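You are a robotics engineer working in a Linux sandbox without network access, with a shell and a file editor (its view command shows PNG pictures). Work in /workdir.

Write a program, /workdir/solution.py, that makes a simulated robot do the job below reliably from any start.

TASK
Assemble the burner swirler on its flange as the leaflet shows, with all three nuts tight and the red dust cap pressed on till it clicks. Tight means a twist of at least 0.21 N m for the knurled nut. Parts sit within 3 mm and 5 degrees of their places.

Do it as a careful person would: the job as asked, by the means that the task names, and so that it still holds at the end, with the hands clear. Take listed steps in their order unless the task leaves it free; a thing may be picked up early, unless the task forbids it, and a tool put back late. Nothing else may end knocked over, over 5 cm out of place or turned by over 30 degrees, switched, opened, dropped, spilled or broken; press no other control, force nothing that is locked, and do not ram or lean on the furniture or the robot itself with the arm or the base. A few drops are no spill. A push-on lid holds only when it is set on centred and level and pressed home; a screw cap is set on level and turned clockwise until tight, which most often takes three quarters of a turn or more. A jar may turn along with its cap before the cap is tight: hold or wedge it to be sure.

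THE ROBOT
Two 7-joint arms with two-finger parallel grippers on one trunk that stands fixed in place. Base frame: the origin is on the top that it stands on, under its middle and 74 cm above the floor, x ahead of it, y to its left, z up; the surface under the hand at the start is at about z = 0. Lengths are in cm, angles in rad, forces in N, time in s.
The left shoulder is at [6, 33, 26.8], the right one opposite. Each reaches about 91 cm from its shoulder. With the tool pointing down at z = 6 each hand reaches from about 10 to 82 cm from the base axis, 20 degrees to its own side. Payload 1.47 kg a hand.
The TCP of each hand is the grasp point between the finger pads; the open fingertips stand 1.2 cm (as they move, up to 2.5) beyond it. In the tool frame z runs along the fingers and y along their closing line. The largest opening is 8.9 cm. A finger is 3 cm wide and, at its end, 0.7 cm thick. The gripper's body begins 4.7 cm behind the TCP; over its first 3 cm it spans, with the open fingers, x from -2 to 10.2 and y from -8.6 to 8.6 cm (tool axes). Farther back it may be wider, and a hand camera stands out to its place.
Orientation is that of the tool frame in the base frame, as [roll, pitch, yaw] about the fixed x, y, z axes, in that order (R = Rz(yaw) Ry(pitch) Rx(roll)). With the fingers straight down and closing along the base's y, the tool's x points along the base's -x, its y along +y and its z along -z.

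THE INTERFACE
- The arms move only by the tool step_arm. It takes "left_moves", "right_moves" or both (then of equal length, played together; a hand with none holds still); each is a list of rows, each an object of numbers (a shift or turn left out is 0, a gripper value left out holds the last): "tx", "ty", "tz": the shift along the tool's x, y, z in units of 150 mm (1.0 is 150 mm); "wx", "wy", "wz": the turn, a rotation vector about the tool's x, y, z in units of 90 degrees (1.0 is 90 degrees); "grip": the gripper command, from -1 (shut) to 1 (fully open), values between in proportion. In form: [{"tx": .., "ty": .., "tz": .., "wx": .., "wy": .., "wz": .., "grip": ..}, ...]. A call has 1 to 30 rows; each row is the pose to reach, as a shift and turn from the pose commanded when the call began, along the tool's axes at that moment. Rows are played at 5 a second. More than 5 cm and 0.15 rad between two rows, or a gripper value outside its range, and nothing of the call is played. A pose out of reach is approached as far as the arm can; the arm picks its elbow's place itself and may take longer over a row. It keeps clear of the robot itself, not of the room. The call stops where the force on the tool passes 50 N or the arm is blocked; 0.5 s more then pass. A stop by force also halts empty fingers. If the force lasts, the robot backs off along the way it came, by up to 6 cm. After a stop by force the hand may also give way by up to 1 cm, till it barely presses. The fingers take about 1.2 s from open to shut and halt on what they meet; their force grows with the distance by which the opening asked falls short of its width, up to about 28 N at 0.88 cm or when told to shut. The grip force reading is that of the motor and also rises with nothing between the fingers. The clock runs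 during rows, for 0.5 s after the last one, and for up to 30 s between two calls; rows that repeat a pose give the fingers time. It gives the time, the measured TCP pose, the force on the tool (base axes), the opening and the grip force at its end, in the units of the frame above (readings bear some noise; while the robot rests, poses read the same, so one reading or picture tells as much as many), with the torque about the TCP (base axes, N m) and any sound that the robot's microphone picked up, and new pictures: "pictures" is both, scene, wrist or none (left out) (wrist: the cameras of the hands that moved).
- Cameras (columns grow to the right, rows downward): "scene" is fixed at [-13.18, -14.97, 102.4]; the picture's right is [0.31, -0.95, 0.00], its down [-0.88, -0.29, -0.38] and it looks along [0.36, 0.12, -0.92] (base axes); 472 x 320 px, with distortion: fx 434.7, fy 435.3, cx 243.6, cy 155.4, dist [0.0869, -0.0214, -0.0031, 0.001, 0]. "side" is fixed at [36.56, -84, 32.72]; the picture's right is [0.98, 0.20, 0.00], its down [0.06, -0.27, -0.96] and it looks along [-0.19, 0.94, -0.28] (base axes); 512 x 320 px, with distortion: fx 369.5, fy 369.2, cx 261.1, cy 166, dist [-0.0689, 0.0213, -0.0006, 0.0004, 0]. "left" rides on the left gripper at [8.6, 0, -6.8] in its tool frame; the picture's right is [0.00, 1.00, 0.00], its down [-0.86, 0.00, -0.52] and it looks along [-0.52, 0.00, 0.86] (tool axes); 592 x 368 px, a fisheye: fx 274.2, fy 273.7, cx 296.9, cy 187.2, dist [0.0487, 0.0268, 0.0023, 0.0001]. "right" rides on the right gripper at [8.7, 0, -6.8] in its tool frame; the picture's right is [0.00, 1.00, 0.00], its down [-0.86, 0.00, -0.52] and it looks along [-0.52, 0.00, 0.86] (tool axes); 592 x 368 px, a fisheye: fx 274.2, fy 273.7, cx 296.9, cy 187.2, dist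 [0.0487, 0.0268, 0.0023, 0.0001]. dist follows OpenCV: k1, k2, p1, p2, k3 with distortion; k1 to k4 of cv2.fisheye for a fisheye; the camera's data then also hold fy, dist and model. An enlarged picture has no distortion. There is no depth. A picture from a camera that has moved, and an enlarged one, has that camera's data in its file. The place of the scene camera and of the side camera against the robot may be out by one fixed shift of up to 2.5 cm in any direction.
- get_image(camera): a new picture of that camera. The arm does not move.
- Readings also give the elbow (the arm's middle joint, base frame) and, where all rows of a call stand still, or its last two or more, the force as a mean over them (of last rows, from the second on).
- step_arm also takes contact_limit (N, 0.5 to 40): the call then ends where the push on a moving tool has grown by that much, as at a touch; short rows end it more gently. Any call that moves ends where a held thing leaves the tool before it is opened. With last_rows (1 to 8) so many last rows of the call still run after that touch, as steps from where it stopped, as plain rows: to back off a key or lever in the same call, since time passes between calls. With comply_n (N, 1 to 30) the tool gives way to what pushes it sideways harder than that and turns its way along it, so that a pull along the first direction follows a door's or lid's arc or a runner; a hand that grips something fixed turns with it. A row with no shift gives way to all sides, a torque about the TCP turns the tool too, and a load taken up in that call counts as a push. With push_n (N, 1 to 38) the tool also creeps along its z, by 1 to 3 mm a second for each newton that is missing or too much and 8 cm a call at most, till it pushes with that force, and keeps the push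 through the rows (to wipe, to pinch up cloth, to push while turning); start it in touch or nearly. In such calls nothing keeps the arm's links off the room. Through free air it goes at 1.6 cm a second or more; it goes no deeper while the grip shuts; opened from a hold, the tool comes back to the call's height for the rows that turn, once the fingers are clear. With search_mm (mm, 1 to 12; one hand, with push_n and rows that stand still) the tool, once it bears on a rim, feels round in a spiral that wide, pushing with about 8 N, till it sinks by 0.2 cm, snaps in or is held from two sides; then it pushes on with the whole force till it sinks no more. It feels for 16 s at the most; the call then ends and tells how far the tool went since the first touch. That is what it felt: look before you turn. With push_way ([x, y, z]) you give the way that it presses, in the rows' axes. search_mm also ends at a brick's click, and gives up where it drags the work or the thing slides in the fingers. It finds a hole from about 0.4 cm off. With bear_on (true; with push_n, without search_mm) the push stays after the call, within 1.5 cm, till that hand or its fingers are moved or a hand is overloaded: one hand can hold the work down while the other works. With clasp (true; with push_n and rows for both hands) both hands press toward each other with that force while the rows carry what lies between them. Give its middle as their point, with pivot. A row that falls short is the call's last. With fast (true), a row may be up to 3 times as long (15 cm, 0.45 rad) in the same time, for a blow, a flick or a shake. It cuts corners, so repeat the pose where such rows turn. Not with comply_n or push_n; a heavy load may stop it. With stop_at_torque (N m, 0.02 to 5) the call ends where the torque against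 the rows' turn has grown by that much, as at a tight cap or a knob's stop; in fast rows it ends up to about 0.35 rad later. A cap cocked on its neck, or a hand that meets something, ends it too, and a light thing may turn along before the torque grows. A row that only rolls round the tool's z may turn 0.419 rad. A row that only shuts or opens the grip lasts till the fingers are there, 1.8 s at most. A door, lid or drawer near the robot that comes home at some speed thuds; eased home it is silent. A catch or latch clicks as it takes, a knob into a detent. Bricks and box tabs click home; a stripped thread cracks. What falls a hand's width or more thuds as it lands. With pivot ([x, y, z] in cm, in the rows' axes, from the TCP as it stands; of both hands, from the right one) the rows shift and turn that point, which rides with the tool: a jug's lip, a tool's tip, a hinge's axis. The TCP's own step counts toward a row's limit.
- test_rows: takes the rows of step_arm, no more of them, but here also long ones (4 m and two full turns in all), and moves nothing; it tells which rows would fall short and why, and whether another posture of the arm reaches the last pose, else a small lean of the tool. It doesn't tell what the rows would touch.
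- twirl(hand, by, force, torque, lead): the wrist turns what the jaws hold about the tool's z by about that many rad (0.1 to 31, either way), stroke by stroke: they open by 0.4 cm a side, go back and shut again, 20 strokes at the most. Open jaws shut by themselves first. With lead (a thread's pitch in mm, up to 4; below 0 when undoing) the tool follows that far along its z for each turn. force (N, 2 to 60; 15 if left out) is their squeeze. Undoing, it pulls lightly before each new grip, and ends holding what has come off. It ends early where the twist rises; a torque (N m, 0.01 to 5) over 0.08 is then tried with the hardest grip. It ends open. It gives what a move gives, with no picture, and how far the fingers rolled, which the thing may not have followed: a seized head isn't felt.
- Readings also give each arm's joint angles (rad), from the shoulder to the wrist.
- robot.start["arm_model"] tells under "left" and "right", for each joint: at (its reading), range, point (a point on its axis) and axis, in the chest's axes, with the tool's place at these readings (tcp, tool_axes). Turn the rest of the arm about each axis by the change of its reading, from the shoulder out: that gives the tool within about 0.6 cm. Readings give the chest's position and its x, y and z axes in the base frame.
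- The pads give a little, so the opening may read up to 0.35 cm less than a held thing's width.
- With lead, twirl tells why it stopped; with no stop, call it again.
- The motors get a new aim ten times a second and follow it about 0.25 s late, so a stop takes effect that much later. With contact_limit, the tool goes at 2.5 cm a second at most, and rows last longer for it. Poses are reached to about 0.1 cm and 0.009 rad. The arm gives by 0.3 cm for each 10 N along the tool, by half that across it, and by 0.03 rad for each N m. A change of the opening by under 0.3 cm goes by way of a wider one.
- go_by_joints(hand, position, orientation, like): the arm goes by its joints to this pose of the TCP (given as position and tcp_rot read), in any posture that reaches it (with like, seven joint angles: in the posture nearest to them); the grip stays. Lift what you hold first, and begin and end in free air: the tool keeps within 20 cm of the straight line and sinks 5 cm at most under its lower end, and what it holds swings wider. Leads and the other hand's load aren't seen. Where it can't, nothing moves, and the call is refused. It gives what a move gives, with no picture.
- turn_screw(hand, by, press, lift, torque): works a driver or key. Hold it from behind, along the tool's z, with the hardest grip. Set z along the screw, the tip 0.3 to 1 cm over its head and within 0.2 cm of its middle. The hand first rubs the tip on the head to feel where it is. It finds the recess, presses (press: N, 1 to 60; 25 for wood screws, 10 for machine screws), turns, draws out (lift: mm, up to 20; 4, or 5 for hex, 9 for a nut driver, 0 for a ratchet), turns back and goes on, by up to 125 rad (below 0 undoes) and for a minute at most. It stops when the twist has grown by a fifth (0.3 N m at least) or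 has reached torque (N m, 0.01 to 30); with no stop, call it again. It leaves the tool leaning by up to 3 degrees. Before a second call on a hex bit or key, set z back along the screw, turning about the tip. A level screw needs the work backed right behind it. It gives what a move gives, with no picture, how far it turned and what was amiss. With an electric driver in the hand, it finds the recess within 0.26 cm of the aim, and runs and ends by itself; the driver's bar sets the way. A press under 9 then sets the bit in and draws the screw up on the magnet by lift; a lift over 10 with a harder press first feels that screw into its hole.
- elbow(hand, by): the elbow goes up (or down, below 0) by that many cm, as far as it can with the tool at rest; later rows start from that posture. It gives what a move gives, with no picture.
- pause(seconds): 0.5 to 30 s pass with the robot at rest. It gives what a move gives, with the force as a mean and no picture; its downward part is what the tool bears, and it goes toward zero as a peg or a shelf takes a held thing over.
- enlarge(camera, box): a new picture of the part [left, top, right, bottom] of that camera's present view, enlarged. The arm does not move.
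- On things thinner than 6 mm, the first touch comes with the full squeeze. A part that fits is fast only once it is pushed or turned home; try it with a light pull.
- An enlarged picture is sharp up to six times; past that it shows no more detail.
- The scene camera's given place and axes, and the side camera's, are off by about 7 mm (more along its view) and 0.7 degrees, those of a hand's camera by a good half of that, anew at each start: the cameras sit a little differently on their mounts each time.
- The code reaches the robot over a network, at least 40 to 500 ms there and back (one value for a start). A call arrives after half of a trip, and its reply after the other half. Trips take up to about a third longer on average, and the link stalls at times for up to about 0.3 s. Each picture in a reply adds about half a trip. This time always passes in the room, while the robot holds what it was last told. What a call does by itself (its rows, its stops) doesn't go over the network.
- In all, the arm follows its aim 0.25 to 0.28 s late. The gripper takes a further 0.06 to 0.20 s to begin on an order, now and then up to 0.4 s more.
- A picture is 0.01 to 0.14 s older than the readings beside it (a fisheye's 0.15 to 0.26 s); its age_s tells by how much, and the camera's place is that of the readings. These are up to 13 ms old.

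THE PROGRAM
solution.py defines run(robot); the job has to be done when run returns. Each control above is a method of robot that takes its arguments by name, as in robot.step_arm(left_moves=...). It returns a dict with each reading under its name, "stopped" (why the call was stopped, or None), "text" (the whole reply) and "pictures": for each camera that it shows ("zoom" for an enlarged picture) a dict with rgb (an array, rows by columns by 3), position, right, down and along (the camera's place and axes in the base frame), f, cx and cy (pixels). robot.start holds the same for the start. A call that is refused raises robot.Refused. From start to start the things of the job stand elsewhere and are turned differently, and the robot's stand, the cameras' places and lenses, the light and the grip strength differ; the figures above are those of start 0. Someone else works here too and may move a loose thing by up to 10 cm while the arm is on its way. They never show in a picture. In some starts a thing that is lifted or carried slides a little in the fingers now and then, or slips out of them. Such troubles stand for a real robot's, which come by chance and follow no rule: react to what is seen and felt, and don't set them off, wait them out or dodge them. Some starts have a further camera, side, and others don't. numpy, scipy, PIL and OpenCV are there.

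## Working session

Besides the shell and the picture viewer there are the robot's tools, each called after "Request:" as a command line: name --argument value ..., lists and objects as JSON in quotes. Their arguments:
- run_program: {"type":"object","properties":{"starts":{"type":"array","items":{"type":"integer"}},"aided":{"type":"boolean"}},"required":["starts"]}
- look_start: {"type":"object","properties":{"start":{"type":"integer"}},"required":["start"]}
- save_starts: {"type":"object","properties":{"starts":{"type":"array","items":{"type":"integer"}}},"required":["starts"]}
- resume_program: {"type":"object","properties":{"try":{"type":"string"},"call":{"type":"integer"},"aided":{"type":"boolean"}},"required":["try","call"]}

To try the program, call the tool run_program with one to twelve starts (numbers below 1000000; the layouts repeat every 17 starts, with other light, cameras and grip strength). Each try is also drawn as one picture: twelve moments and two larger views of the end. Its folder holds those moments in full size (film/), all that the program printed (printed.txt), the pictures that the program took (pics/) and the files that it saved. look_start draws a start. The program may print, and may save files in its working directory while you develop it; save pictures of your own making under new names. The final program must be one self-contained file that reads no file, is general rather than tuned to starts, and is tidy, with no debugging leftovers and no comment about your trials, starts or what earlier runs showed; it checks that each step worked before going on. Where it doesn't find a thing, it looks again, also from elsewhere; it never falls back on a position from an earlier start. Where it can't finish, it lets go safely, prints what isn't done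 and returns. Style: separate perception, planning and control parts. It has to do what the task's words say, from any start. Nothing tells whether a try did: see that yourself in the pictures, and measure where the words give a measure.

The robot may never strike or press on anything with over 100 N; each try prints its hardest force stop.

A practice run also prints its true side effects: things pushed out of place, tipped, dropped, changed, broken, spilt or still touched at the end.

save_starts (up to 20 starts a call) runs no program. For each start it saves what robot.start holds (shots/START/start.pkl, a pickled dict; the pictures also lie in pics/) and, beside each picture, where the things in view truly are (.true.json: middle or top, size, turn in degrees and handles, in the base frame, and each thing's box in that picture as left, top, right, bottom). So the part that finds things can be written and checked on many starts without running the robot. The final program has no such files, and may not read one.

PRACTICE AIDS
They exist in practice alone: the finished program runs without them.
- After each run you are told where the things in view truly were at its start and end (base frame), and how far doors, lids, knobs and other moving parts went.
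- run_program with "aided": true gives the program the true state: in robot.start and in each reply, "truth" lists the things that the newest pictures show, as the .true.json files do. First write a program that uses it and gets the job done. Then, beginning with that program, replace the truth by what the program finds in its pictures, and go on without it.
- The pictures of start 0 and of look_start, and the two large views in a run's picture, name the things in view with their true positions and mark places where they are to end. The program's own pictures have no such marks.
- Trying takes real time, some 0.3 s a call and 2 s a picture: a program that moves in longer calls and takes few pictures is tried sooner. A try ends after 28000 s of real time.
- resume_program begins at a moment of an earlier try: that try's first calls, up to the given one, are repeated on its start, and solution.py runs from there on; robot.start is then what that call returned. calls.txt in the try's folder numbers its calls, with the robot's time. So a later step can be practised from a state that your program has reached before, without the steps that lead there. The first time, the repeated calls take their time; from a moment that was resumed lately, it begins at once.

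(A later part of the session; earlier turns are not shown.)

```bash
cd /workdir; cat src/60_skills.py
```

```text
# ======================================================================
# Control: taking, fitting, tightening and pressing
# ======================================================================

CLEAR = 0.5         # the share of a thing's edges that a picture must show
PITCH = 0.125       # of the studs' thread
NUT_RUN = 0.85      # how far a nut goes down from where it is set on
TIGHT = 0.21        # N m


def reach_of(kind):
    """The radius that a close picture of a part has to take in."""
    return np.linalg.norm(kind.shape.points[:, :2], axis=1).max() + 0.5


def sight(hand, spot, close, also=()):
    """Corrects the pose of a spot's thing from a picture of all of it, or from a close one of the spot.

    also: further points that the picture is to show."""
    thing, kind = spot.thing, spot.thing.kind
    covered = hand.load and hand.load.kind is COVER
    local = close and kind in (FLANGE, RACK) and not covered
    frame = frame_round(spot.pose(), 4.3, 3.0) if local else frame_round(thing.T, reach_of(kind) + 0.7 * (not close), kind.height)
    view = hand.look(np.vstack([frame, *also]))
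    if hand.load:
        sight_load(hand, view)
    examined = kind is VANE or any(stray.thing is thing for stray in hand.rig.room.strays())
    if examined and still_there(view, thing, hand.screens(thing)):
        return
    reach = 0.35 if close else 1.0
    turn = 0.0 if local or not kind.period else 0.03 if covered else min(reach / kind.radius, 0.15)
    T, quality = locate(view, thing.shape(), thing.T, reach, turn, hand.screens(thing), spot.place[:3, 3] + 2 * UP if local else None)
    if quality < (0.75 * CLEAR if kind is FLANGE and not close else CLEAR):
        hand.shunned.append(hand.joints())
        raise Missing(thing)
    thing.T = T


def sight_load(hand, view):
    """Corrects the pose of the held part, which may have slid, tipped or turned in the fingers."""
    load, kind = hand.load, hand.load.kind
    T, quality = locate_freely(view, kind.shape, view.tool @ load.T, (-2.2, 1.0), 0.05)
    if kind is COVER:
        T = T @ standing(0, 0, 0, wrap(yaw_of(locate(view, kind.shape, T, 0.3, 0.3)[0]) - yaw_of(T)))
        T, quality = locate_freely(view, kind.shape, T, (-0.2, 0.25), 0.05)
    if quality < CLEAR:
        raise BadHold(f"the {kind.name} does not show clearly in the fingers")
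    load.T = inverse(view.tool) @ T


def come_down(visit, opening):
    """Brings the open fingers round a part, with one look from over it and one from just above; returns whether they got there."""
    hand, spot, way = visit.hand, visit.spot, visit.way
    hand.grip(opening)
    hand.travel(visit.q)
    sight(hand, spot, close=False)
    if not hand.move(visit.tool(visit.rise - 4), 0.6, contact_limit=6):
        hand.shunned.append(visit.q)
        raise Missing(spot.thing)
    sight(hand, spot, close=True)
    hand.centre(visit.tool(), 0.11, way)
    hand.lift(-hand.height_over(visit.tool(), way), 0.35, way, contact_limit=5)
    return hand.height_over(visit.tool(), way) < 0.3


def take(visit, kind):
    """Grips a part, notes how it lies in the fingers while it still stands, and lifts it."""
    hand, spot = visit.hand, visit.spot
    width = kind.width_along((visit.turn @ visit.grasp)[:3, 1])
    there = come_down(visit, width + kind.play)
    if there:
        hand.grip(0)
    hand.rig.room.remove(spot)
    if not (there and hand.holds(width)):
        hand.shunned.append(visit.q)
        hand.rig.room.missed.append((apply(spot.pose(), kind.height / 2 * UP), visit.tool()[:3, 1]))
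        hand.grip(width + kind.play)
        hand.lift(visit.rise, 1.0, visit.way)
        raise Lost(kind, spot.pose())
    held = inverse(hand.tool()) @ spot.pose()
    held[1, 3] -= apply(held, kind.height / 2 * UP)[1]
    if kind is not VANE:    # which the camera would see only edge-on
        view = hand.look(frame_round(hand.tool() @ held, reach_of(kind), kind.height))
        T, quality = locate(view, kind.shape, view.tool @ held, 0.25, 0.03 * bool(kind.period))
        held = inverse(view.tool) @ T if quality > CLEAR else held
    hand.load = Thing(kind, held)
    if not hand.lift(1.5, 0.5, visit.way, contact_limit=18):
        let_go(hand, visit.rise)
        raise Lost(kind, spot.pose())
    hand.lift(visit.rise - 1.5, way=visit.way)


def let_go(hand, rise, gap=RELEASE):
    opening, hand.load = hand.load_width() + gap, None
    hand.grip(opening)
    hand.lift(rise)


def back_off(hand):
    """Takes a hand that is down among the parts straight up, clear of them."""
    if not hand.load and hand.opening() < 8 and hand.reading("finger_force") > 5:
        hand.grip(hand.opening() + RELEASE)
    if hand.aim[2, 3] < OVER_FLANGE + 3:
        hand.lift(min(OVER_FLANGE + 4 - hand.aim[2, 3], 7), 1.5)


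def set_down(hand):
    """Sets the held part on a free place of the table, as near to upright as may be; returns it as it was meant to rest."""
    kind = hand.load.kind
    for _ in range(4):
        visit = plan_set_down(hand, hand.load)
        hand.travel(visit.q)
        with suppress(BadHold):
            sight_load(hand, hand.look(frame_round(hand.tool() @ hand.load.T, reach_of(kind) + 0.5, kind.height)))
        visit.grasp = inverse(hand.load.T)
        if shortfall(visit.tool(), hand.opening()) > 0.3:
            continue
        hand.move(visit.tool(2.0), 0.6, contact_limit=5)
        hand.lift(-hand.height_over(visit.tool()) - 1.0, 0.12, contact_limit=3)
        if hand.height_over(visit.tool()) < 1.7:
            let_go(hand, visit.rise)
            return visit.spot.thing
        hand.shunned.append(visit.q)
        hand.lift(visit.rise - hand.height_over(visit.tool()))
    raise Failed(f"the {kind.name} could not be set down")


def line_up(hand, visit, close):
    """Corrects a visit from one picture of the held part and its seat."""
    kind = hand.load.kind
    sight(hand, visit.spot, close, [frame_round(hand.tool() @ hand.load.T, reach_of(kind), kind.height)])
    visit.grasp = inverse(hand.load.T)


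def push_home(hand, visit):
    """Lowers the held part onto its seat, feeling round for it where it catches; returns whether it got there."""
    def home():
        hand.settle()
        return hand.height_over(visit.tool()) < 0.18

    hand.lift(-hand.height_over(visit.tool()) - 0.1, 0.2, contact_limit=5)
    for width in (2, 4):
        if home():
            return True
        hand.feel_in(width, 18 if hand.load.kind is CAP else 9)
    return home()


def put(hand, seats):
    """Fits the held part to one of seats, lets it go and checks it; returns that seat."""
    kind = hand.load.kind
    visit = plan_put(hand, hand.load, seats)
    if not visit:
        raise BadHold(f"the {hand.name} hand cannot bring the {kind.name} to its place")
    hand.travel(visit.q)
    line_up(hand, visit, close=False)
    for _ in range(4):
        hand.move(visit.tool(kind.entry + 0.6), 0.6, contact_limit=6)
        line_up(hand, visit, close=True)
        hand.centre(visit.tool(), 0.06)
        if push_home(hand, visit):
            break
        hand.lift(kind.entry + 0.6 - hand.height_over(visit.tool()), 0.3)
    else:
        hand.lift(visit.rise - kind.entry - 0.6)
        raise BadHold(f"the {kind.name} does not go into its place")
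    let_go(hand, visit.rise, kind.play / 2)
    check_seated(hand.rig, visit.spot, kind, hand)
    return visit.spot


def right_vane(rig, spot):
    """Tries to stand a vane that leans in its slot upright, by pinching its top."""
    if visit := plan_pinch(rig.hands, spot):
        with suppress(Missing, NoWay):
            if come_down(visit, PINCH):
                visit.hand.grip(0)
                visit.hand.grip(VANE.width + VANE.play)
        back_off(visit.hand)


def check_seated(rig, spot, kind, hand=None):
    """Checks that a part stands at a spot of the flange; only then it counts as there. Returns how far a nut has run down.

    hand: one that is over the spot, from which a single picture will do unless it leaves a doubt."""
    flange, expected, run = spot.thing, Thing(kind, spot.pose()), NUT_RUN * (kind is NUT)

    def in_place(thing):
        miss = thing.middle() - expected.middle()
        return np.hypot(*miss[:2]) < 0.3 and -0.55 - run < miss[2] < 0.35 and lean_of(thing.T) < (0.07 if kind is VANE else 0.1)

    flange.carries = [(held, at) for held, at in flange.carries if held is not kind or apart(at, spot.place) > 0.1]
    found = None
    if hand:
        view = hand.look(frame_round(raised(expected.T, -run), reach_of(kind) + 0.3, kind.height + run))
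        T, quality = locate_freely(view, kind.shape, raised(expected.T, -run / 2), (-0.3 - run / 2, 1.25), 0.15, flange.solid())
        found = Thing(kind, T) if quality > CLEAR else None
    if not (found and in_place(found)):
        found = examine(rig, kind, expected.middle())
        if kind is VANE and found and 0.07 <= lean_of(found.T) < 0.22 and apart(found.T, expected.T) < 0.4:
            right_vane(rig, spot)
            found = examine(rig, kind, expected.middle())
        if not found:
            raise Lost(kind, expected.T)
        if not in_place(found):
            raise Askew(found)
    sunk = np.clip(expected.middle()[2] - found.middle()[2], 0, run)
    flange.carries.append((kind, raised(spot.place, -sunk)))
    return sunk


def check_vanes(rig):
    """Sees from all round that the vanes still stand upright: a touch tips one, and it stays so."""
    flange = rig.room.of_kind(FLANGE)[0]
    views = views_round(rig, flange.middle(), 15, frame_round(raised(flange.T, 1.0), 7.3, VANE.height))
    for place in doubtful_vanes(views, flange) if views else ():
        check_seated(rig, Spot(flange, place), VANE)


def stroke(hand, middle, start, angle, step, torque=None):
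    """Grips a nut, start rad short of the pose middle, and turns it clockwise; returns whether it stood that torque."""
    hand.roll(-start - wrap(yaw_of(middle) - yaw_of(hand.aim)), sink=hand.aim[2, 3] - middle[2, 3])
    hand.centre(pose(middle[:3, 3], hand.aim[:3, :3]), 0.14)
    hand.grip(0)
    if not hand.holds(NUT.width):
        raise Failed("the nut is not between the fingers")
    limit = {"stop_at_torque": torque + max(0.0, -float(hand.reading("moment")[2]))} if torque else {}
    stopped = hand.roll(angle, step, 0.04 + PITCH * angle / (2 * PI), **limit)
    hand.grip(NUT.width + RELEASE)
    return "torque" in str(stopped)


def pull_tight(hand, middle, roll):
    """Brisk strokes, in which the pads ride over the knurl, tighten a nut; a slow one then tries the twist that it bears."""
    for margin in (0.02, 0.02, 0.02, 0.01, 0.01, 0.0, 0.0):
        for _ in range(2):
            stroke(hand, middle, roll, min(2 * roll, 1.64), 0.41)
        if stroke(hand, middle, roll, 0.6, 0.025, TIGHT + margin):
            return
    raise Failed("the nut does not bear the twist that is asked for")


def tighten(rig, spot):
    """Runs a nut down its stud, stroke by stroke, and tightens it."""
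    visit, roll = plan_strokes(rig.hands, spot)
    hand = visit.hand
    if not come_down(visit, NUT.width + RELEASE):
        raise Failed("the fingers do not get round the nut")
    hand.lift(0.1 - NUT_RUN, 0.3)
    middle = visit.tool(0.1 - NUT_RUN)
    if not any(stroke(hand, middle, roll, 2 * roll, 0.41, 0.12) for _ in range(int(1.5 * PI * NUT_RUN / PITCH / roll))):
        raise Failed("the nut turns without coming tight")
    pull_tight(hand, middle, roll)
    hand.roll(-wrap(yaw_of(middle) - yaw_of(hand.aim)))
    hand.lift(visit.rise)
    if check_seated(rig, spot, NUT, hand) < NUT_RUN / 2:
        raise Failed("the nut has not come down on the cover")


def press_cap(rig, spot):
    """Presses the cap home with the shut fingertips, harder each time till its click has been heard."""
    visit = plan_press(rig.hands, spot)
    hand = visit.hand
    hand.grip(0)
    hand.travel(visit.q)
    sight(hand, spot, close=False)
    for force in (25, 32, 39):
        hand.move(visit.tool(1.5), 0.6, contact_limit=6)
        hand.lift(-hand.height_over(visit.tool()) - 1.6, 0.1, contact_limit=force)
        hand.settle()
        hand.lift(1.5 - hand.height_over(visit.tool()))
        if rig.clicked:
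            break
    hand.lift(visit.rise - 1.5)
    check_seated(rig, spot, CAP, hand)
    if not rig.clicked:
        raise Failed("the dust cap has not clicked")
```

```bash
cd /workdir; cat src/70_job.py; cat dev/fake.py dev/t_job.py dev/f_trace.py dev/lib.py
```

```text
# ======================================================================
# The job
# ======================================================================

AWKWARD = 5.5   # the cost of a visit above which it pays to move the part to a better place first
TRIES = 20      # takings and looks again, for one part


def find_part(rig, kind, near):
    part = Thing(kind, near)
    search(rig, part)
    rig.room.things.append(part)


def stand_aside(hand):
    """Sets the held part down on the table and sees how it has come to rest."""
    laid = set_down(hand)
    found = examine(hand.rig, laid.kind, laid.middle())
    if not found:
        raise Lost(laid.kind, laid.T)
    hand.rig.room.things.append(found)


def recover(rig, trouble):
    """Clears the way for another try, and brings what is known of the room up to date."""
    print(f"Trying again: {trouble}.")
    for hand in rig.hands:
        back_off(hand)
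    if isinstance(trouble, Missing):
        find_again(rig, trouble.thing)
    elif isinstance(trouble, Lost):
        find_part(rig, trouble.kind, trouble.T)
    elif isinstance(trouble, Askew):
        rig.room.things.append(trouble.thing)
    elif isinstance(trouble, BadHold):
        stand_aside(next(hand for hand in rig.hands if hand.load))


def forget_failures(rig):
    rig.room.missed = []
    for hand in rig.hands:
        hand.shunned = []


def move_aside(visit, kind):
    visit.hand.rig.room.awkward.append(visit.spot.pose()[:3, 3])
    take(visit, kind)
    stand_aside(visit.hand)


def dig_out(rig):
    """Moves a part that lies on the flange or the holder to the table; returns whether it has.

    Where the fingers cannot get at it, the vanes that hem it in come out first."""
    room = rig.room
    while strays := room.strays():
        for spot in strays:
            if visit := plan_regrasp(rig.hands, spot.thing.kind, spot):
                move_aside(visit, spot.thing.kind)
                if len(strays) > 1:
                    forget_failures(rig)
                return True
        if room.next_step() not in (VANE, CONE, NOZZLE, COVER) or not (spot := room.neighbour(strays[0].thing)):
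            break
        room.remove(spot)
        vane = Thing(VANE, spot.pose())
        room.things.append(examine(rig, VANE, vane.middle()) or vane)
    return False


def fetch(rig, kind, seats):
    """Takes a part as it is to be fitted or, where that cannot be, sets it upright in a better place."""
    if not rig.room.supplies(kind):
        find_part(rig, kind, seats[0].pose())
    for spots in rig.room.supplies(kind):
        direct = plan_transfer(rig.hands, kind, spots, seats)
        if not direct or direct.cost > AWKWARD:
            regrasp = next(filter(None, (plan_regrasp(rig.hands, kind, spot) for spot in spots)), None)
            if regrasp and (not direct or regrasp.cost < direct.cost - 2):
                return move_aside(regrasp, kind)
        if direct:
            return take(direct, kind)
    forget_failures(rig)
    raise Missing(rig.room.supplies(kind)[0][0].thing)


def fit_one(rig, kind):
    """Fits one part and fastens it, unless an earlier step turns out to have come undone.

    The vanes go in slot by slot, anticlockwise: that leaves the fingers the most room."""
    trouble, seat, rig.clicked, rig.room.awkward = None, None, False, []
    forget_failures(rig)
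    for _ in range(TRIES):
        try:
            if trouble:
                recover(rig, trouble)
                trouble = None
                if seat:
                    check_seated(rig, seat, kind)
            seats = rig.room.free_seats(kind)[:1 if kind is VANE else None]
            if not seat and not any(hand.load for hand in rig.hands):
                if dig_out(rig):
                    continue
                if rig.room.next_step() is not kind:
                    return
                if kind in (CONE, NOZZLE, COVER):
                    check_vanes(rig)
                fetch(rig, kind, seats)
            for hand in rig.hands:
                if hand.load:
                    seat = put(hand, seats)
            if seat:
                if kind is NUT:
                    tighten(rig, seat)
                if kind is CAP:
                    press_cap(rig, seat)
                return
        except Failed as failure:
            trouble = failure
            if isinstance(trouble, (Lost, Askew)):
                seat = None
    raise Failed(f"a {kind.name} could not be fitted" + f" ({trouble})" * bool(trouble))


def assemble(rig):
    for _ in range(2 * sum(map(len, STEPS.values()))):
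        if not (kind := rig.room.next_step()):
            return
        fit_one(rig, kind)
    raise Failed("the vanes do not stay in their slots")


def clear_hands(rig):
    """Sets down what is still held, and takes both hands away from the work."""
    for hand in rig.hands:
        with suppress(Failed):
            back_off(hand)
            if hand.load:
                set_down(hand)
    for flange in rig.room.of_kind(FLANGE):
        for hand in rig.hands:
            with suppress(Failed):
                hand.make_way(np.array([[*flange.T[:3, 3] + z * UP, 12] for z in (5, 15)]))


def run(robot):
    rig = Rig(robot)
    try:
        survey(rig)
        assemble(rig)
    except Failed as trouble:
        left = [kind.name for kind in STEPS if rig.room.free_seats(kind) or not rig.room.of_kind(FLANGE)]
        print(f"Not done: {trouble}. Still to be fitted: {', '.join(left) or 'nothing'}.")
    clear_hands(rig)
exec(open('/workdir/dev/lib.py').read())
class FakeRobot: pass
def rig_of(d,S=None):
    S=S or d['states'][0]; r=FakeRobot(); r.start=d['start']; rig=Rig(r); rig.readings=dict(S['readings'])
    rig.room=Room(S['table'],S['size'],Shape(drums=S['fixtures'][0],blocks=S['fixtures'][1]),S['clutter'],things_of(S['things']))
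    for h in rig.hands: h.aim=h.tool(); h.resting=S.get('resting',{}).get(h.name,False); h.camera.mount,h.camera.blue=S['cams'][h.name]
    return rig
LOG=[]; STAT={'legs':0}
def _swing(s,q):
    T=s.arm.tool(q); r=s.rig.readings; STAT['legs']+=1
    r[s.name+'_joint angles']=q; r[s.name+'_position']=T[:3,3]; r[s.name+'_tcp_rot']=Rotation.from_matrix(T[:3,:3]).as_euler('xyz'); s.aim=T
Hand.swing=_swing
Hand.grip=lambda s,w:s.rig.readings.update({s.name+'_opening':w})
Hand.look=lambda s,p=None:None
def deg(v): return '%s%.0f'%(v.hand.name[0],np.degrees(pitch_of(v.tool())))+('/' if v.way[2]<.99 else '')+('c%.0f'%v.cost if v.cost>2.5 else '')
def take(visit,kind):
    h=visit.hand; w=kind.width_along((visit.turn@visit.grasp)[:3,1]); h.grip(w+kind.play); LOG.append(deg(visit)); h.travel(visit.q); h.grip(w)
    h.rig.room.remove(visit.spot); h.load=Thing(kind,inverse(visit.turn@visit.grasp))
def put(hand,seats):
    kind=hand.load.kind; v=plan_put(hand,hand.load,seats)
    if not v: raise BadHold('noput')
    hand.travel(v.q); hand.load=None; hand.grip(hand.opening()+RELEASE); v.spot.thing.carries.append((kind,v.spot.place)); LOG.append('>c%.0f'%v.cost if v.cost>2.5 else '>'); return v.spot
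def set_down(hand):
    kind=hand.load.kind; v=plan_set_down(hand,hand.load); LOG.append('_'+deg(v)+'(%.0f,%.0f)'%tuple(v.spot.pose()[:2,3])); hand.travel(v.q); hand.load=None
    T=v.spot.thing.T
    if lean_of(T)<.4: T=standing(*T[:2,3],0,yaw_of(T))
    if kind.reversible and T[2,2]<-.5: T=T@pose(kind.height*UP,about(0,PI))
    LOG.append('L%.0f'%np.degrees(lean_of(T))); STAT['laid']=Thing(kind,raised(T,-apply(T,kind.shape.points)[:,2].min())); return STAT['laid']
def examine(rig,kind,middle):
    n=len(views_round(rig,middle,9+1.8*kind.size()))
    if n<4: LOG.append('views%d'%n)
    return STAT['laid']
def tighten(rig,spot):
    v,roll=plan_strokes(rig.hands,spot); v.hand.grip(3.5); v.hand.travel(v.q); LOG.append('t%s%.1f'%(v.hand.name[0],roll))
def press_cap(rig,spot):
    v=plan_press(rig.hands,spot); v.hand.grip(0); v.hand.travel(v.q); LOG.append('p')
def back_off(hand): pass
def check_seated(*a): pass
def find_again(rig,thing): LOG.append('refind')
_rec=recover
def recover(rig,trouble):
    import io,contextlib
    LOG.append('!'+str(trouble)[:22]+'!')
    with contextlib.redirect_stdout(io.StringIO()): _rec(rig,trouble)
def layout_trace(n):
    for f in sorted(glob.glob('/workdir/runs/*/trace.pkl'),reverse=True):
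        if int(f.split('start')[1].split('/')[0])%17==n:
            d=pickle.load(open(f,'rb')); d.pop('log')
            if d['states'] and len(d['states'][0]['things'])>=10 and 'failed' not in d['states'][0]: return d
def plan_view(rig,marks=(),scale=4.5,size=(620,700)):
    room=rig.room; ys,xs=np.mgrid[:size[0],:size[1]]; P=np.stack([85-ys/scale,85-xs/scale,0*xs+1.],-1); im=np.full(size+(3,),255,np.uint8)
    p=apply(inverse(room.table),P); im[(p[...,:2]>0).all(-1)&(p[...,:2]<room.size).all(-1)]=(200,220,245)
    im[room.distance(P+20*UP)<-.7]=(190,190,190); im[room.distance(P)<-.7]=(120,120,120)
    px=lambda q:(int((85-q[1])*scale),int((85-q[0])*scale))
    for t in room.things+rig.feet:
        for q in apply(t.T,t.shape().points)[::2] if len(t.shape().points) else apply(t.T,circle(t.kind.radius,0).points): cv2.circle(im,px(q),0,(200,0,0) if t.kind is CAP else (0,0,0),-1)
    for balls,col in marks:
        for b in balls: cv2.circle(im,px(b),int(b[3]*scale),col,1)
    return im
def check_vanes(rig):
    flange=rig.room.of_kind(FLANGE)[0]; n=len(views_round(rig,flange.middle(),15))
    if n<4: LOG.append('cv%d'%n)
    if rig.room.next_step() is COVER:
        P=[plan_pinch(rig.hands,Spot(flange,p)) for p in SLOTS]; LOG.append('pinch['+','.join('-' if not v else '%.0f'%v.cost for v in P)+']')
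exec(open('/workdir/dev/fake.py').read())
TRIES=6
for n in map(int,sys.argv[1:]):
    d=layout_trace(n)
    if not d: print(n,'no state'); continue
    rig=rig_of(d); t0=time.time(); out=''; STAT['legs']=0
    for kind in STEPS:
        LOG.clear()
        try:
            while rig.room.next_step() is kind: fit_one(rig,kind)
        except Failed as e: LOG.append('FAIL')
        out+=' | '+' '.join(LOG).replace(' >','>')
        for h in rig.hands: h.load=None
    print(n,out.replace('l0> ','').replace('r0> ',''),'legs',STAT['legs'],'%.0fs'%(time.time()-t0),flush=True)
_real_run=run
def run(robot):
    import pickle,time,traceback,sys
    G=globals(); log=[]; rigs=[]; truth={}; t0=time.time()
    np.set_printoptions(precision=2,suppress=True,linewidth=200)
    out=open('trace.txt','w')
    def say(*a): print('%6.1f'%rigs[0].readings['clock'] if rigs else '',*a,file=out,flush=True)
    def caller(k=2):
        f=sys._getframe(k); n=[]
        while f and len(n)<4:
            if f.f_code.co_name not in('wrapped','<listcomp>','<genexpr>','<lambda>'): n.append(f.f_code.co_name)
            f=f.f_back
        return n
    def wrap_(owner,name,after,before=None):
        real=G[name] if owner is None else getattr(owner,name)
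        def wrapped(*a,**k):
            if before: before(*a,**k)
            r=real(*a,**k); after(r,*a,**k); return r
        if owner is None: G[name]=wrapped
        else: setattr(owner,name,wrapped)
    nothing=lambda *a,**k:None
    wrap_(Rig,'__init__',lambda r,s,*a:rigs.append(s))
    last={}
    def on_call(r,s,control,**a):
        last['n']=last.get('n',0)+1
        if r.get('truth'): last['truth']=r['truth']
        if r.get('heard'): say('HEARD',r['heard'],control,'call',last['n'])
        if r.get('stopped') and 'contact_limit' not in a and 'stop_at_torque' not in a: say('STOPPED',control,r['stopped'][:150])
        if r.get('pictures'): last['pic']=list(r['pictures'].values())[0]
    wrap_(Rig,'call',on_call)
    def on_look(v,hand,points=None):
        v.index=len(log); pic={k:x for k,x in last['pic'].items() if k!='rgb'}
        pic['jpg']=cv2.imencode('.jpg',last['pic']['rgb'][:,:,::-1],[1,97,cv2.IMWRITE_JPEG_SAMPLING_FACTOR,cv2.IMWRITE_JPEG_SAMPLING_FACTOR_444])[1]
        log.append(dict(pic=pic,hand=hand.name,tool=v.tool,opening=v.opening,mount=hand.camera.mount,blue=hand.camera.blue,robot=v.robot,by=caller(),call=last['n'],
            things=[(t.kind.name,t.T,[(k.name,p) for k,p in t.carries]) for t in hand.rig.room.things],load=hand.load and (hand.load.kind.name,hand.load.T),truth=last.get('truth'),fits=[],
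            table=(hand.rig.room.table,hand.rig.room.size),clock=hand.rig.readings['clock']))
    wrap_(Hand,'look',on_look)
    def on_locate(r,view,shape,T,*a,**k):
        by=caller()
        if 'calibrate_hand' in by: return
        d=(r[0]-T)[:3,3]; dy=wrap(yaw_of(r[0])-yaw_of(T))
        log[view.index]['fits'].append((by[0],T,r[0],r[1]))
        say('  see #%d %s/%s q=%.2f d=%s yaw %.3f lean %.3f'%(view.index,by[0],by[1],r[1],d,dy,lean_of(r[0])))
    wrap_(None,'locate',on_locate); wrap_(None,'locate_freely',on_locate)
    wrap_(None,'calibrate',lambda r,c,*a:say('calibrated q=%.2f'%r[1],r[0][:2,3]))
    def state(rig):
        return dict(table=rig.room.table,size=rig.room.size,clutter=rig.room.clutter,fixtures=(rig.room.fixtures.drums,rig.room.fixtures.blocks),call=last['n'],resting={h.name:h.resting for h in rig.hands},
          things=[(t.kind.name,t.T,[(k.name,p) for k,p in t.carries]) for t in rig.room.things],cams={h.name:(h.camera.mount,h.camera.blue) for h in rig.hands},readings={k:v for k,v in rig.readings.items() if k not in('pictures','truth')})
    states=[]
    def on_survey(r,rig): say('survey',[(t.kind.name.split()[-1],t.T[:2,3].round(1).tolist()) for t in rig.room.things])
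    wrap_(None,'survey',on_survey)
    def told(word,v,kind=None):
        if not v: return say('==',word,'NONE')
        say('== %s: %s at %s lean %.0f pitch %.0f heading %.0f %scost %.1f call %d'%(word,v.hand.name,v.spot.pose()[:3,3],np.degrees(lean_of(v.spot.pose())),np.degrees(pitch_of(v.tool())),np.degrees(yaw_of(v.tool())),'w %.1f '%kind.width_along((v.turn@v.grasp)[:3,1]) if kind else '',v.cost,last['n']))
    wrap_(None,'plan_transfer',lambda r,hands,kind,*a:told(kind.name,r),lambda hands,*a:states.append(state(hands[0].rig)))
    wrap_(None,'plan_regrasp',lambda r,hands,kind,*a:told('regrasp '+kind.name,r,kind))
    wrap_(None,'plan_set_down',lambda r,*a:told('set down',r))
    wrap_(None,'plan_strokes',lambda r,*a:told('tighten roll %.1f'%r[1],r[0]))
    def on_anyhow(r,views,kind,middle,*a):
        c=apply(r[0],kind.height/2*UP); ts=[t for t in last.get('truth') or [] if kind.name.split()[-1] in t['name'] and 'holder' not in t['name']]
        t=min(ts,key=lambda t:np.linalg.norm(c-t['centre']),default=None)
        log[views[0].index]['fits'].append(('anyhow',kind.name,r[0],r[1]))
        say('  EXAMINED',kind.name,'#%s'%[v.index for v in views],'near',middle,'q=%.2f'%r[1],'at',c,'lean %.0f'%np.degrees(lean_of(r[0])),*(('truth',np.array(t['centre']),t.get('tilt')) if t else ()))
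    wrap_(None,'locate_anyhow',on_anyhow)
    wrap_(None,'search',lambda r,rig,t:say('  FOUND',t.kind.name,t.middle()),lambda rig,t:say('  SEARCH',t.kind.name,t.middle(),'call',last['n']))
    def on_centre(r,h,T,*a):
        if caller()[0]!='stroke': say('  centred',(h.tool()-T)[:3,3],'calls',last['n']-last['c'])
    wrap_(Hand,'centre',on_centre,lambda *a:last.update(c=last['n']))
    def on_lift(r,h,height,*a,**k):
        if 'contact_limit' in k and (height<0 or not r): say('  %s by %.2f limit %s ->'%(caller()[0],height,k['contact_limit']),'ok' if r else 'stop',h.tool()[:3,3],'F',h.reading('force'))
    wrap_(Hand,'lift',on_lift)
    wrap_(Hand,'feel_in',lambda r,h,*a:say('  felt',a,h.tool()[:3,3],h.reading('force'),h.rig.readings['stopped'],[(k,v) for k,v in h.rig.readings.items() if not k.startswith(('left','right','chest','clock','text','stopped','pictures','truth'))]))
    wrap_(None,'push_home',lambda r,h,v:say('  home' if r else '  NOT HOME','over %.2f'%h.height_over(v.tool()),'off',(h.tool()-v.tool())[:2,3],'F',h.reading('force'),'w',h.opening()))
    wrap_(Hand,'grip',lambda r,h,w:say('  shut',h.opening(),h.reading('finger_force')) if w==0 and caller()[0]!='stroke' else None)
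    def on_turn(r,h,angle,step=0,sink=0,**k):
        if step: say('  stroke %.2f/%.2f lim %.2f turned %.2f'%(angle,step,k.get('stop_at_torque',0),(last['yaw']-yaw_of(h.tool())+.3)%(2*PI)-.3),'STOP' if r else '',h.tool()[:3,3],'F',h.reading('force'),'M %.2f w %.2f'%(h.reading('moment')[2],h.opening()))
    wrap_(Hand,'roll',on_turn,lambda h,*a,**k:last.update(yaw=yaw_of(h.tool())))
    def on_fail(r,s,*a):
        say('FAILED-RAISED',str(s)[:260],caller(3))
        if rigs[0].room.mapped():
            f=sys._getframe(2); states.append(dict(state(rigs[0]),failed=str(s),trail={h.name:h.trail for h in rigs[0].hands},
                                local={k:v for k,v in f.f_locals.items() if isinstance(v,(np.ndarray,float,int,str))}))
    Failed.__init__=(lambda real:lambda s,*a:(real(s,*a),on_fail(None,s))[0])(Exception.__init__)
    if 'RESUME' in G:
        import base64,zlib
        st0,S=pickle.loads(zlib.decompress(base64.b85decode(RESUME)))
        class Proxy:
            start={**st0,**{k:v for k,v in robot.start.items() if k not in('pictures','arm_model')}}
            def __getattr__(s,k): return getattr(real_robot,k)
        for p in st0['pictures'].values(): p['rgb']=np.zeros(p['rgb'],np.uint8)
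        real_robot,robot=robot,Proxy()
        K={k.name:k for k in (FLANGE,RACK,VANE,CONE,NOZZLE,COVER,NUT,RING,CAP)}
        def restore(rig):
            last['n']=S['call']
            rig.readings=S['readings']
            rig.room=Room(S['table'],S['size'],Shape(drums=S['fixtures'][0],blocks=S['fixtures'][1]),S['clutter'],[Thing(K[n],T,[(K[k],p) for k,p in c]) for n,T,c in S['things']])
            for h in rig.hands: h.camera.mount,h.camera.blue=S['cams'][h.name]; h.aim=h.tool(); h.resting=S.get('resting',{}).get(h.name,False)
        G['survey']=restore
    try: _real_run(robot)
    except Exception as e: traceback.print_exc(file=out); print('CRASH',repr(e)[:100],[f.name for f in traceback.extract_tb(e.__traceback__) if f.name!='wrapped'][-4:])
    finally:
        pickle.dump(dict(start={k:v for k,v in (FULLSTART if 'FULLSTART' in G else robot.start).items()},log=log,states=states),open('trace.pkl','wb'))
        print('calls',last['n'],'real %.0f'%(time.time()-t0))
        say('END calls %d pictures %d cpu %.0f real %.0f'%(last['n'],len(log),time.process_time(),time.time()-t0))
import glob,pickle,sys,time
for _f in sorted(glob.glob('/workdir/src/*.py')): exec(compile(open(_f).read(),_f,'exec'))
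np.set_printoptions(precision=2,suppress=True,linewidth=170)
def rundir(n): return glob.glob(f'/workdir/runs/{n:03d}_*')[0]
def sheet(ims,cols,w=None,path='/workdir/tmp/a.png'):
    if w: ims=[cv2.resize(i,(w,int(i.shape[0]*w/i.shape[1])),interpolation=cv2.INTER_AREA) for i in ims]
    H=max(i.shape[0] for i in ims); W=max(i.shape[1] for i in ims); rows=-(-len(ims)//cols)
    o=np.zeros((rows*H,cols*W,3),np.uint8)
    for k,i in enumerate(ims): o[k//cols*H:k//cols*H+i.shape[0],k%cols*W:k%cols*W+i.shape[1]]=i if i.ndim==3 else i[...,None]
    cv2.imwrite(path,o[:,:,::-1])
def survey(n,run='01[678]'):
    return pickle.load(open(sorted(glob.glob(f'/workdir/runs/{run}_start{n}/survey.pkl'))[0],'rb'))
SURVEYS=list(range(17))+[17,19,23,33]
def readtool(r,h): return pose(r[h+'_position'],Rotation.from_euler('xyz',r[h+'_tcp_rot']).as_matrix())
def load_views(n,run='01[678]'):
    d=survey(n,run); st=d['start']
    cams={h:Camera(st['pictures'][h],readtool(st,h)) for h in HANDS}
    arms={h:Arm(st['arm_model'][h],st['chest position']) for h in HANDS}
    views=[]
    for e in d['log']:
        r=e['readings']; h=e['hand']
        v=View(e['pic'],cams[h],readtool(r,h),r[h+'_opening']); v.hand=h; v.tag=e['tag']
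        v.robot=np.vstack([pole_balls()]+[body_balls(arms[k],np.array(r[k+'_joint angles']),r[k+'_opening']) for k in HANDS])
        views.append(v)
    for h in HANDS: cams[h].blue=table_blueness([v for v in views if v.hand==h and v.tag=='s1'])
    return d,cams,arms,views
def truth_of(d,name): return [t for t in d['truth'] if name in t['name']]
def peak(tv,kind,inside):
    s,y=tv.match(kind,inside); i=np.unravel_index(s.argmax(),s.shape)
    return standing(*tv.place(i),yaw_of(tv.T)+y[i]),s[i]
def draw(view,pts,im=None,col=(0,255,0),r=1):
    im=np.ascontiguousarray(view.rgb.astype(np.uint8)) if im is None else im
    ok=view.shows(pts)
    for p in view.pixels(pts[ok]): cv2.circle(im,(int(p[0]*16),int(p[1]*16)),int(r*16),col,-1,cv2.LINE_AA,4)
    return im
def wire(shape):
    out=[]
    for M,h in shape.blocks:
        for ax in range(3):
            o=[a for a in range(3) if a!=ax]
            for s1 in(-1,1):
                for s2 in(-1,1):
                    p=np.zeros((40,3)); p[:,ax]=np.linspace(-h[ax],h[ax],40); p[:,o[0]]=s1*h[o[0]]; p[:,o[1]]=s2*h[o[1]]; out.append(apply(M,p))
    return np.vstack(out)
def calibrated(n,run):
    d,cams,arms,views=load_views(n,run)
    room,top=map_room(views[:8],KIT[:1]); F=room.things[0].T
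    for h in HANDS:
        vs=[v for v in views if v.hand==h and v.tag=='cal']
        if vs:
            best=max([locate(v,FLANGE.shape,F,1.2,PI/3) for v in vs[:2]],key=lambda f:f[1])
            calibrate(cams[h],vs,FLANGE.shape,best[0])
    return d,cams,arms,[v for v in views if v.tag!='cal']

NAMES={'burner flange':FLANGE,'hub cone':CONE,'fuel nozzle':NOZZLE,'outlet cover':COVER,'copper seal ring':RING,'knurled nut':NUT}
def report(d,room):
    out=[]
    for th in room.things:
        ts=[t for t in d['truth'] if NAMES.get(t['name']) is th.kind]
        e=min([np.linalg.norm(th.T[:2,3]-t['centre'][:2]) for t in ts],default=9)
        out.append('%s %.2f %s'%(th.kind.name.split()[-1],getattr(th,'score',0),'%.1f'%e if e<2 else th.T[:2,3].round(1)))
    return ' | '.join(out)
KINDS={k.name:k for k in (FLANGE,RACK,VANE,CONE,NOZZLE,COVER,NUT,RING,CAP)}
def trace(run,start=None):
    f=glob.glob(f'/workdir/runs/{run:03d}_start{start if start is not None else "*"}/trace.pkl')[0]
    return pickle.load(open(f,'rb'))
def things_of(l): return [Thing(KINDS[n],T,[(KINDS[k],p) for k,p in c]) for n,T,c in l]
def view_of(d,i):
    e=d['log'][i]; st=d['start']; h=e['hand']
    cam=Camera(st['pictures'][h],readtool(st,h)); cam.mount=e['mount']; cam.blue=e['blue']
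    pic=dict(e['pic']); pic['rgb']=cv2.imdecode(pic['jpg'],1)[:,:,::-1]
    v=View(pic,cam,e['tool'],e['opening'],e['robot']); v.e=e; v.things=things_of(e['things']); v.load=e['load'] and Thing(KINDS[e['load'][0]],e['load'][1]); return v
def overlay(v,load=True):
    im=np.ascontiguousarray(v.rgb.astype(np.uint8))
    for by,T0,T,q in v.e['fits']:
        if by=='sight_load': sh=v.load.kind.shape
        else:
            c=[t for t in v.things if np.allclose(t.T,T0)]
            sh=c[0].shape() if c and by!='check_seated' else [t for t in v.things if t.kind is FLANGE][0].carries[-1][0].shape
        o=Outline(v,sh,T); im=draw(v,apply(T,o.points),im,(0,255,0) if by!='sight_load' else (255,0,255),1.0)
    return im
def held_truth(e):
    ts=[t for t in e['truth'] or [] if np.linalg.norm(np.array(t['centre'])-e['tool'][:3,3])<5.0]
    return min(ts,key=lambda t:np.linalg.norm(np.array(t['centre'])-e['tool'][:3,3]),default=None)
```

```bash
cd /workdir; export OMP_NUM_THREADS=1; (timeout 500 python3 dev/t_job.py 0 1 2 3 4 5 6 7 8 > tmp/j1.txt 2>&1 &) ; timeout 500 python3 dev/t_job.py 9 10 11 12 13 14 15 16 > tmp/j2.txt 2>&1; sleep 20; cut -c1-330 tmp/j1.txt tmp/j2.txt
```

```text
0  | r0c3>c4 r-12c3>c3 r-12c3>c3 r0c5> l32 _l32(40,34) L0 r-12c3> r-20c5> r-28c4>c3 l-28c3> | l0c3> | l12c3> | pinch[2,2,4,1,1,1,1,1,2] l0c3> | l0c4> tl1.6 r0c4> tr1.6 r-27/c10 _r-27(46,-44) L0 r0>c3 tr1.2 | r-28c7> | l0c4> p legs 103 75s
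1  | | | | pinch[1,1,1,1,1,1,1,1,1] | l0c3> tl1.6 l0c5> tl1.6 r0c5> tr1.6 | | r0c3> p legs 65 25s
2  | l-12> l-12> l0c3>c3 l0c3> l0c3> r0c4> l-12> l-12> l-12c3> | l-20c5> | l-20> | pinch[2,3,2,1,1,1,1,1,2] | tl1.6 l0c3> tl1.6 l-35/c4 _l-35(26,-5) L0 l0>c3 tl1.6 | | p legs 68 45s
3  | l0>c3 l0>c3 l0c3> l0c3> l0c3> | | l-28c3> | pinch[2,2,2,1,1,1,1,1,1] | tl1.6 tr1.6 l0c3>c3 tl1.6 | l-12c4> | p legs 55 21s
4  | l0>c4 l0c3>c3 l0c3> l0c4> l0c4> l-12> l-12c3> l-12c3> l-20> | l0>c3 | | pinch[3,2,1,1,1,1,2,3,3] l0c3> | tl1.6 tl1.6 l-12> tl1.6 | l0c3> | l0c3> p legs 51 18s
5  | l0c3>c3 l0c3> l0c4> l0c4> l0c4> l-12c3> l-12c3> l-12c3> l-12c3> | | | pinch[2,2,1,1,1,1,1,1,2] | tl1.6 l0c3> tl1.6 r0c3> tl1.6 | l0c3> | r25c4 _r25(44,-16) L0 p legs 65 26s
9  | l0>c3 l0>c3 l0>c3 l0>c3 | | | pinch[2,3,3,2,1,1,1,1,1] | tl1.6 l0c3> tl1.6 l0c4>c3 tl1.6 | | l-28c5> p legs 57 19s
10  | | | | pinch[1,1,1,1,1,1,1,1,1] | l0c3> tl1.6 l0c3> tl1.6 l40 _l40(44,51) L0 tl1.6 | | r0c4> p legs 67 27s
11  | | | l0c3> | pinch[1,1,1,1,1,1,1,1,1] | l0c3> tl1.6 l0c4> tl1.6 r-12c3> tr1.6 | l-20> | l0c5> p legs 67 16s
12  | r0c3>c3 r0c3> l-12> l-12c3> l-12c3> l-20c3> l-20c3> l-20c4> l-28> | | | pinch[2,1,1,1,1,1,2,2,2] | tr1.6 l0c3> tl1.6 l-20c3> tl1.6 | | l0c3> p legs 69 20s
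13  | | | | pinch[1,1,1,1,1,1,1,1,1] | l0c3> tl1.6 l0c3> tl1.6 r0c3> tr1.6 | l-20> | r0c3> p legs 71 27s
14  | l-12> l-12>c3 l-12>c4 l0c4>c4 l-12> l-12> l-12c3> l-12c3> l-12c3> | l0>c3 | l0>c3 | pinch[3,3,3,3,3,2,2,2,3] l-12> | tl1.6 tl1.6 r0>c4 tr1.2 | l-20c4> | l-20c6> p legs 58 34s
15  | | l0c3> | | pinch[1,1,1,1,1,1,1,1,1] | tl1.6 tr1.6 r0c3> tr1.6 | | p legs 58 16s
16  | l0>c3 l0>c3 l0>c3 | | r0c3> | pinch[1,2,2,2,1,1,1,1,1] l0c3> | l0c4> tl1.6 r-12c3> tl1.6 r-35/c5 _r-35(21,-14) L0 r0c3> tr1.6 | | l0c3> p legs 85 36s
```

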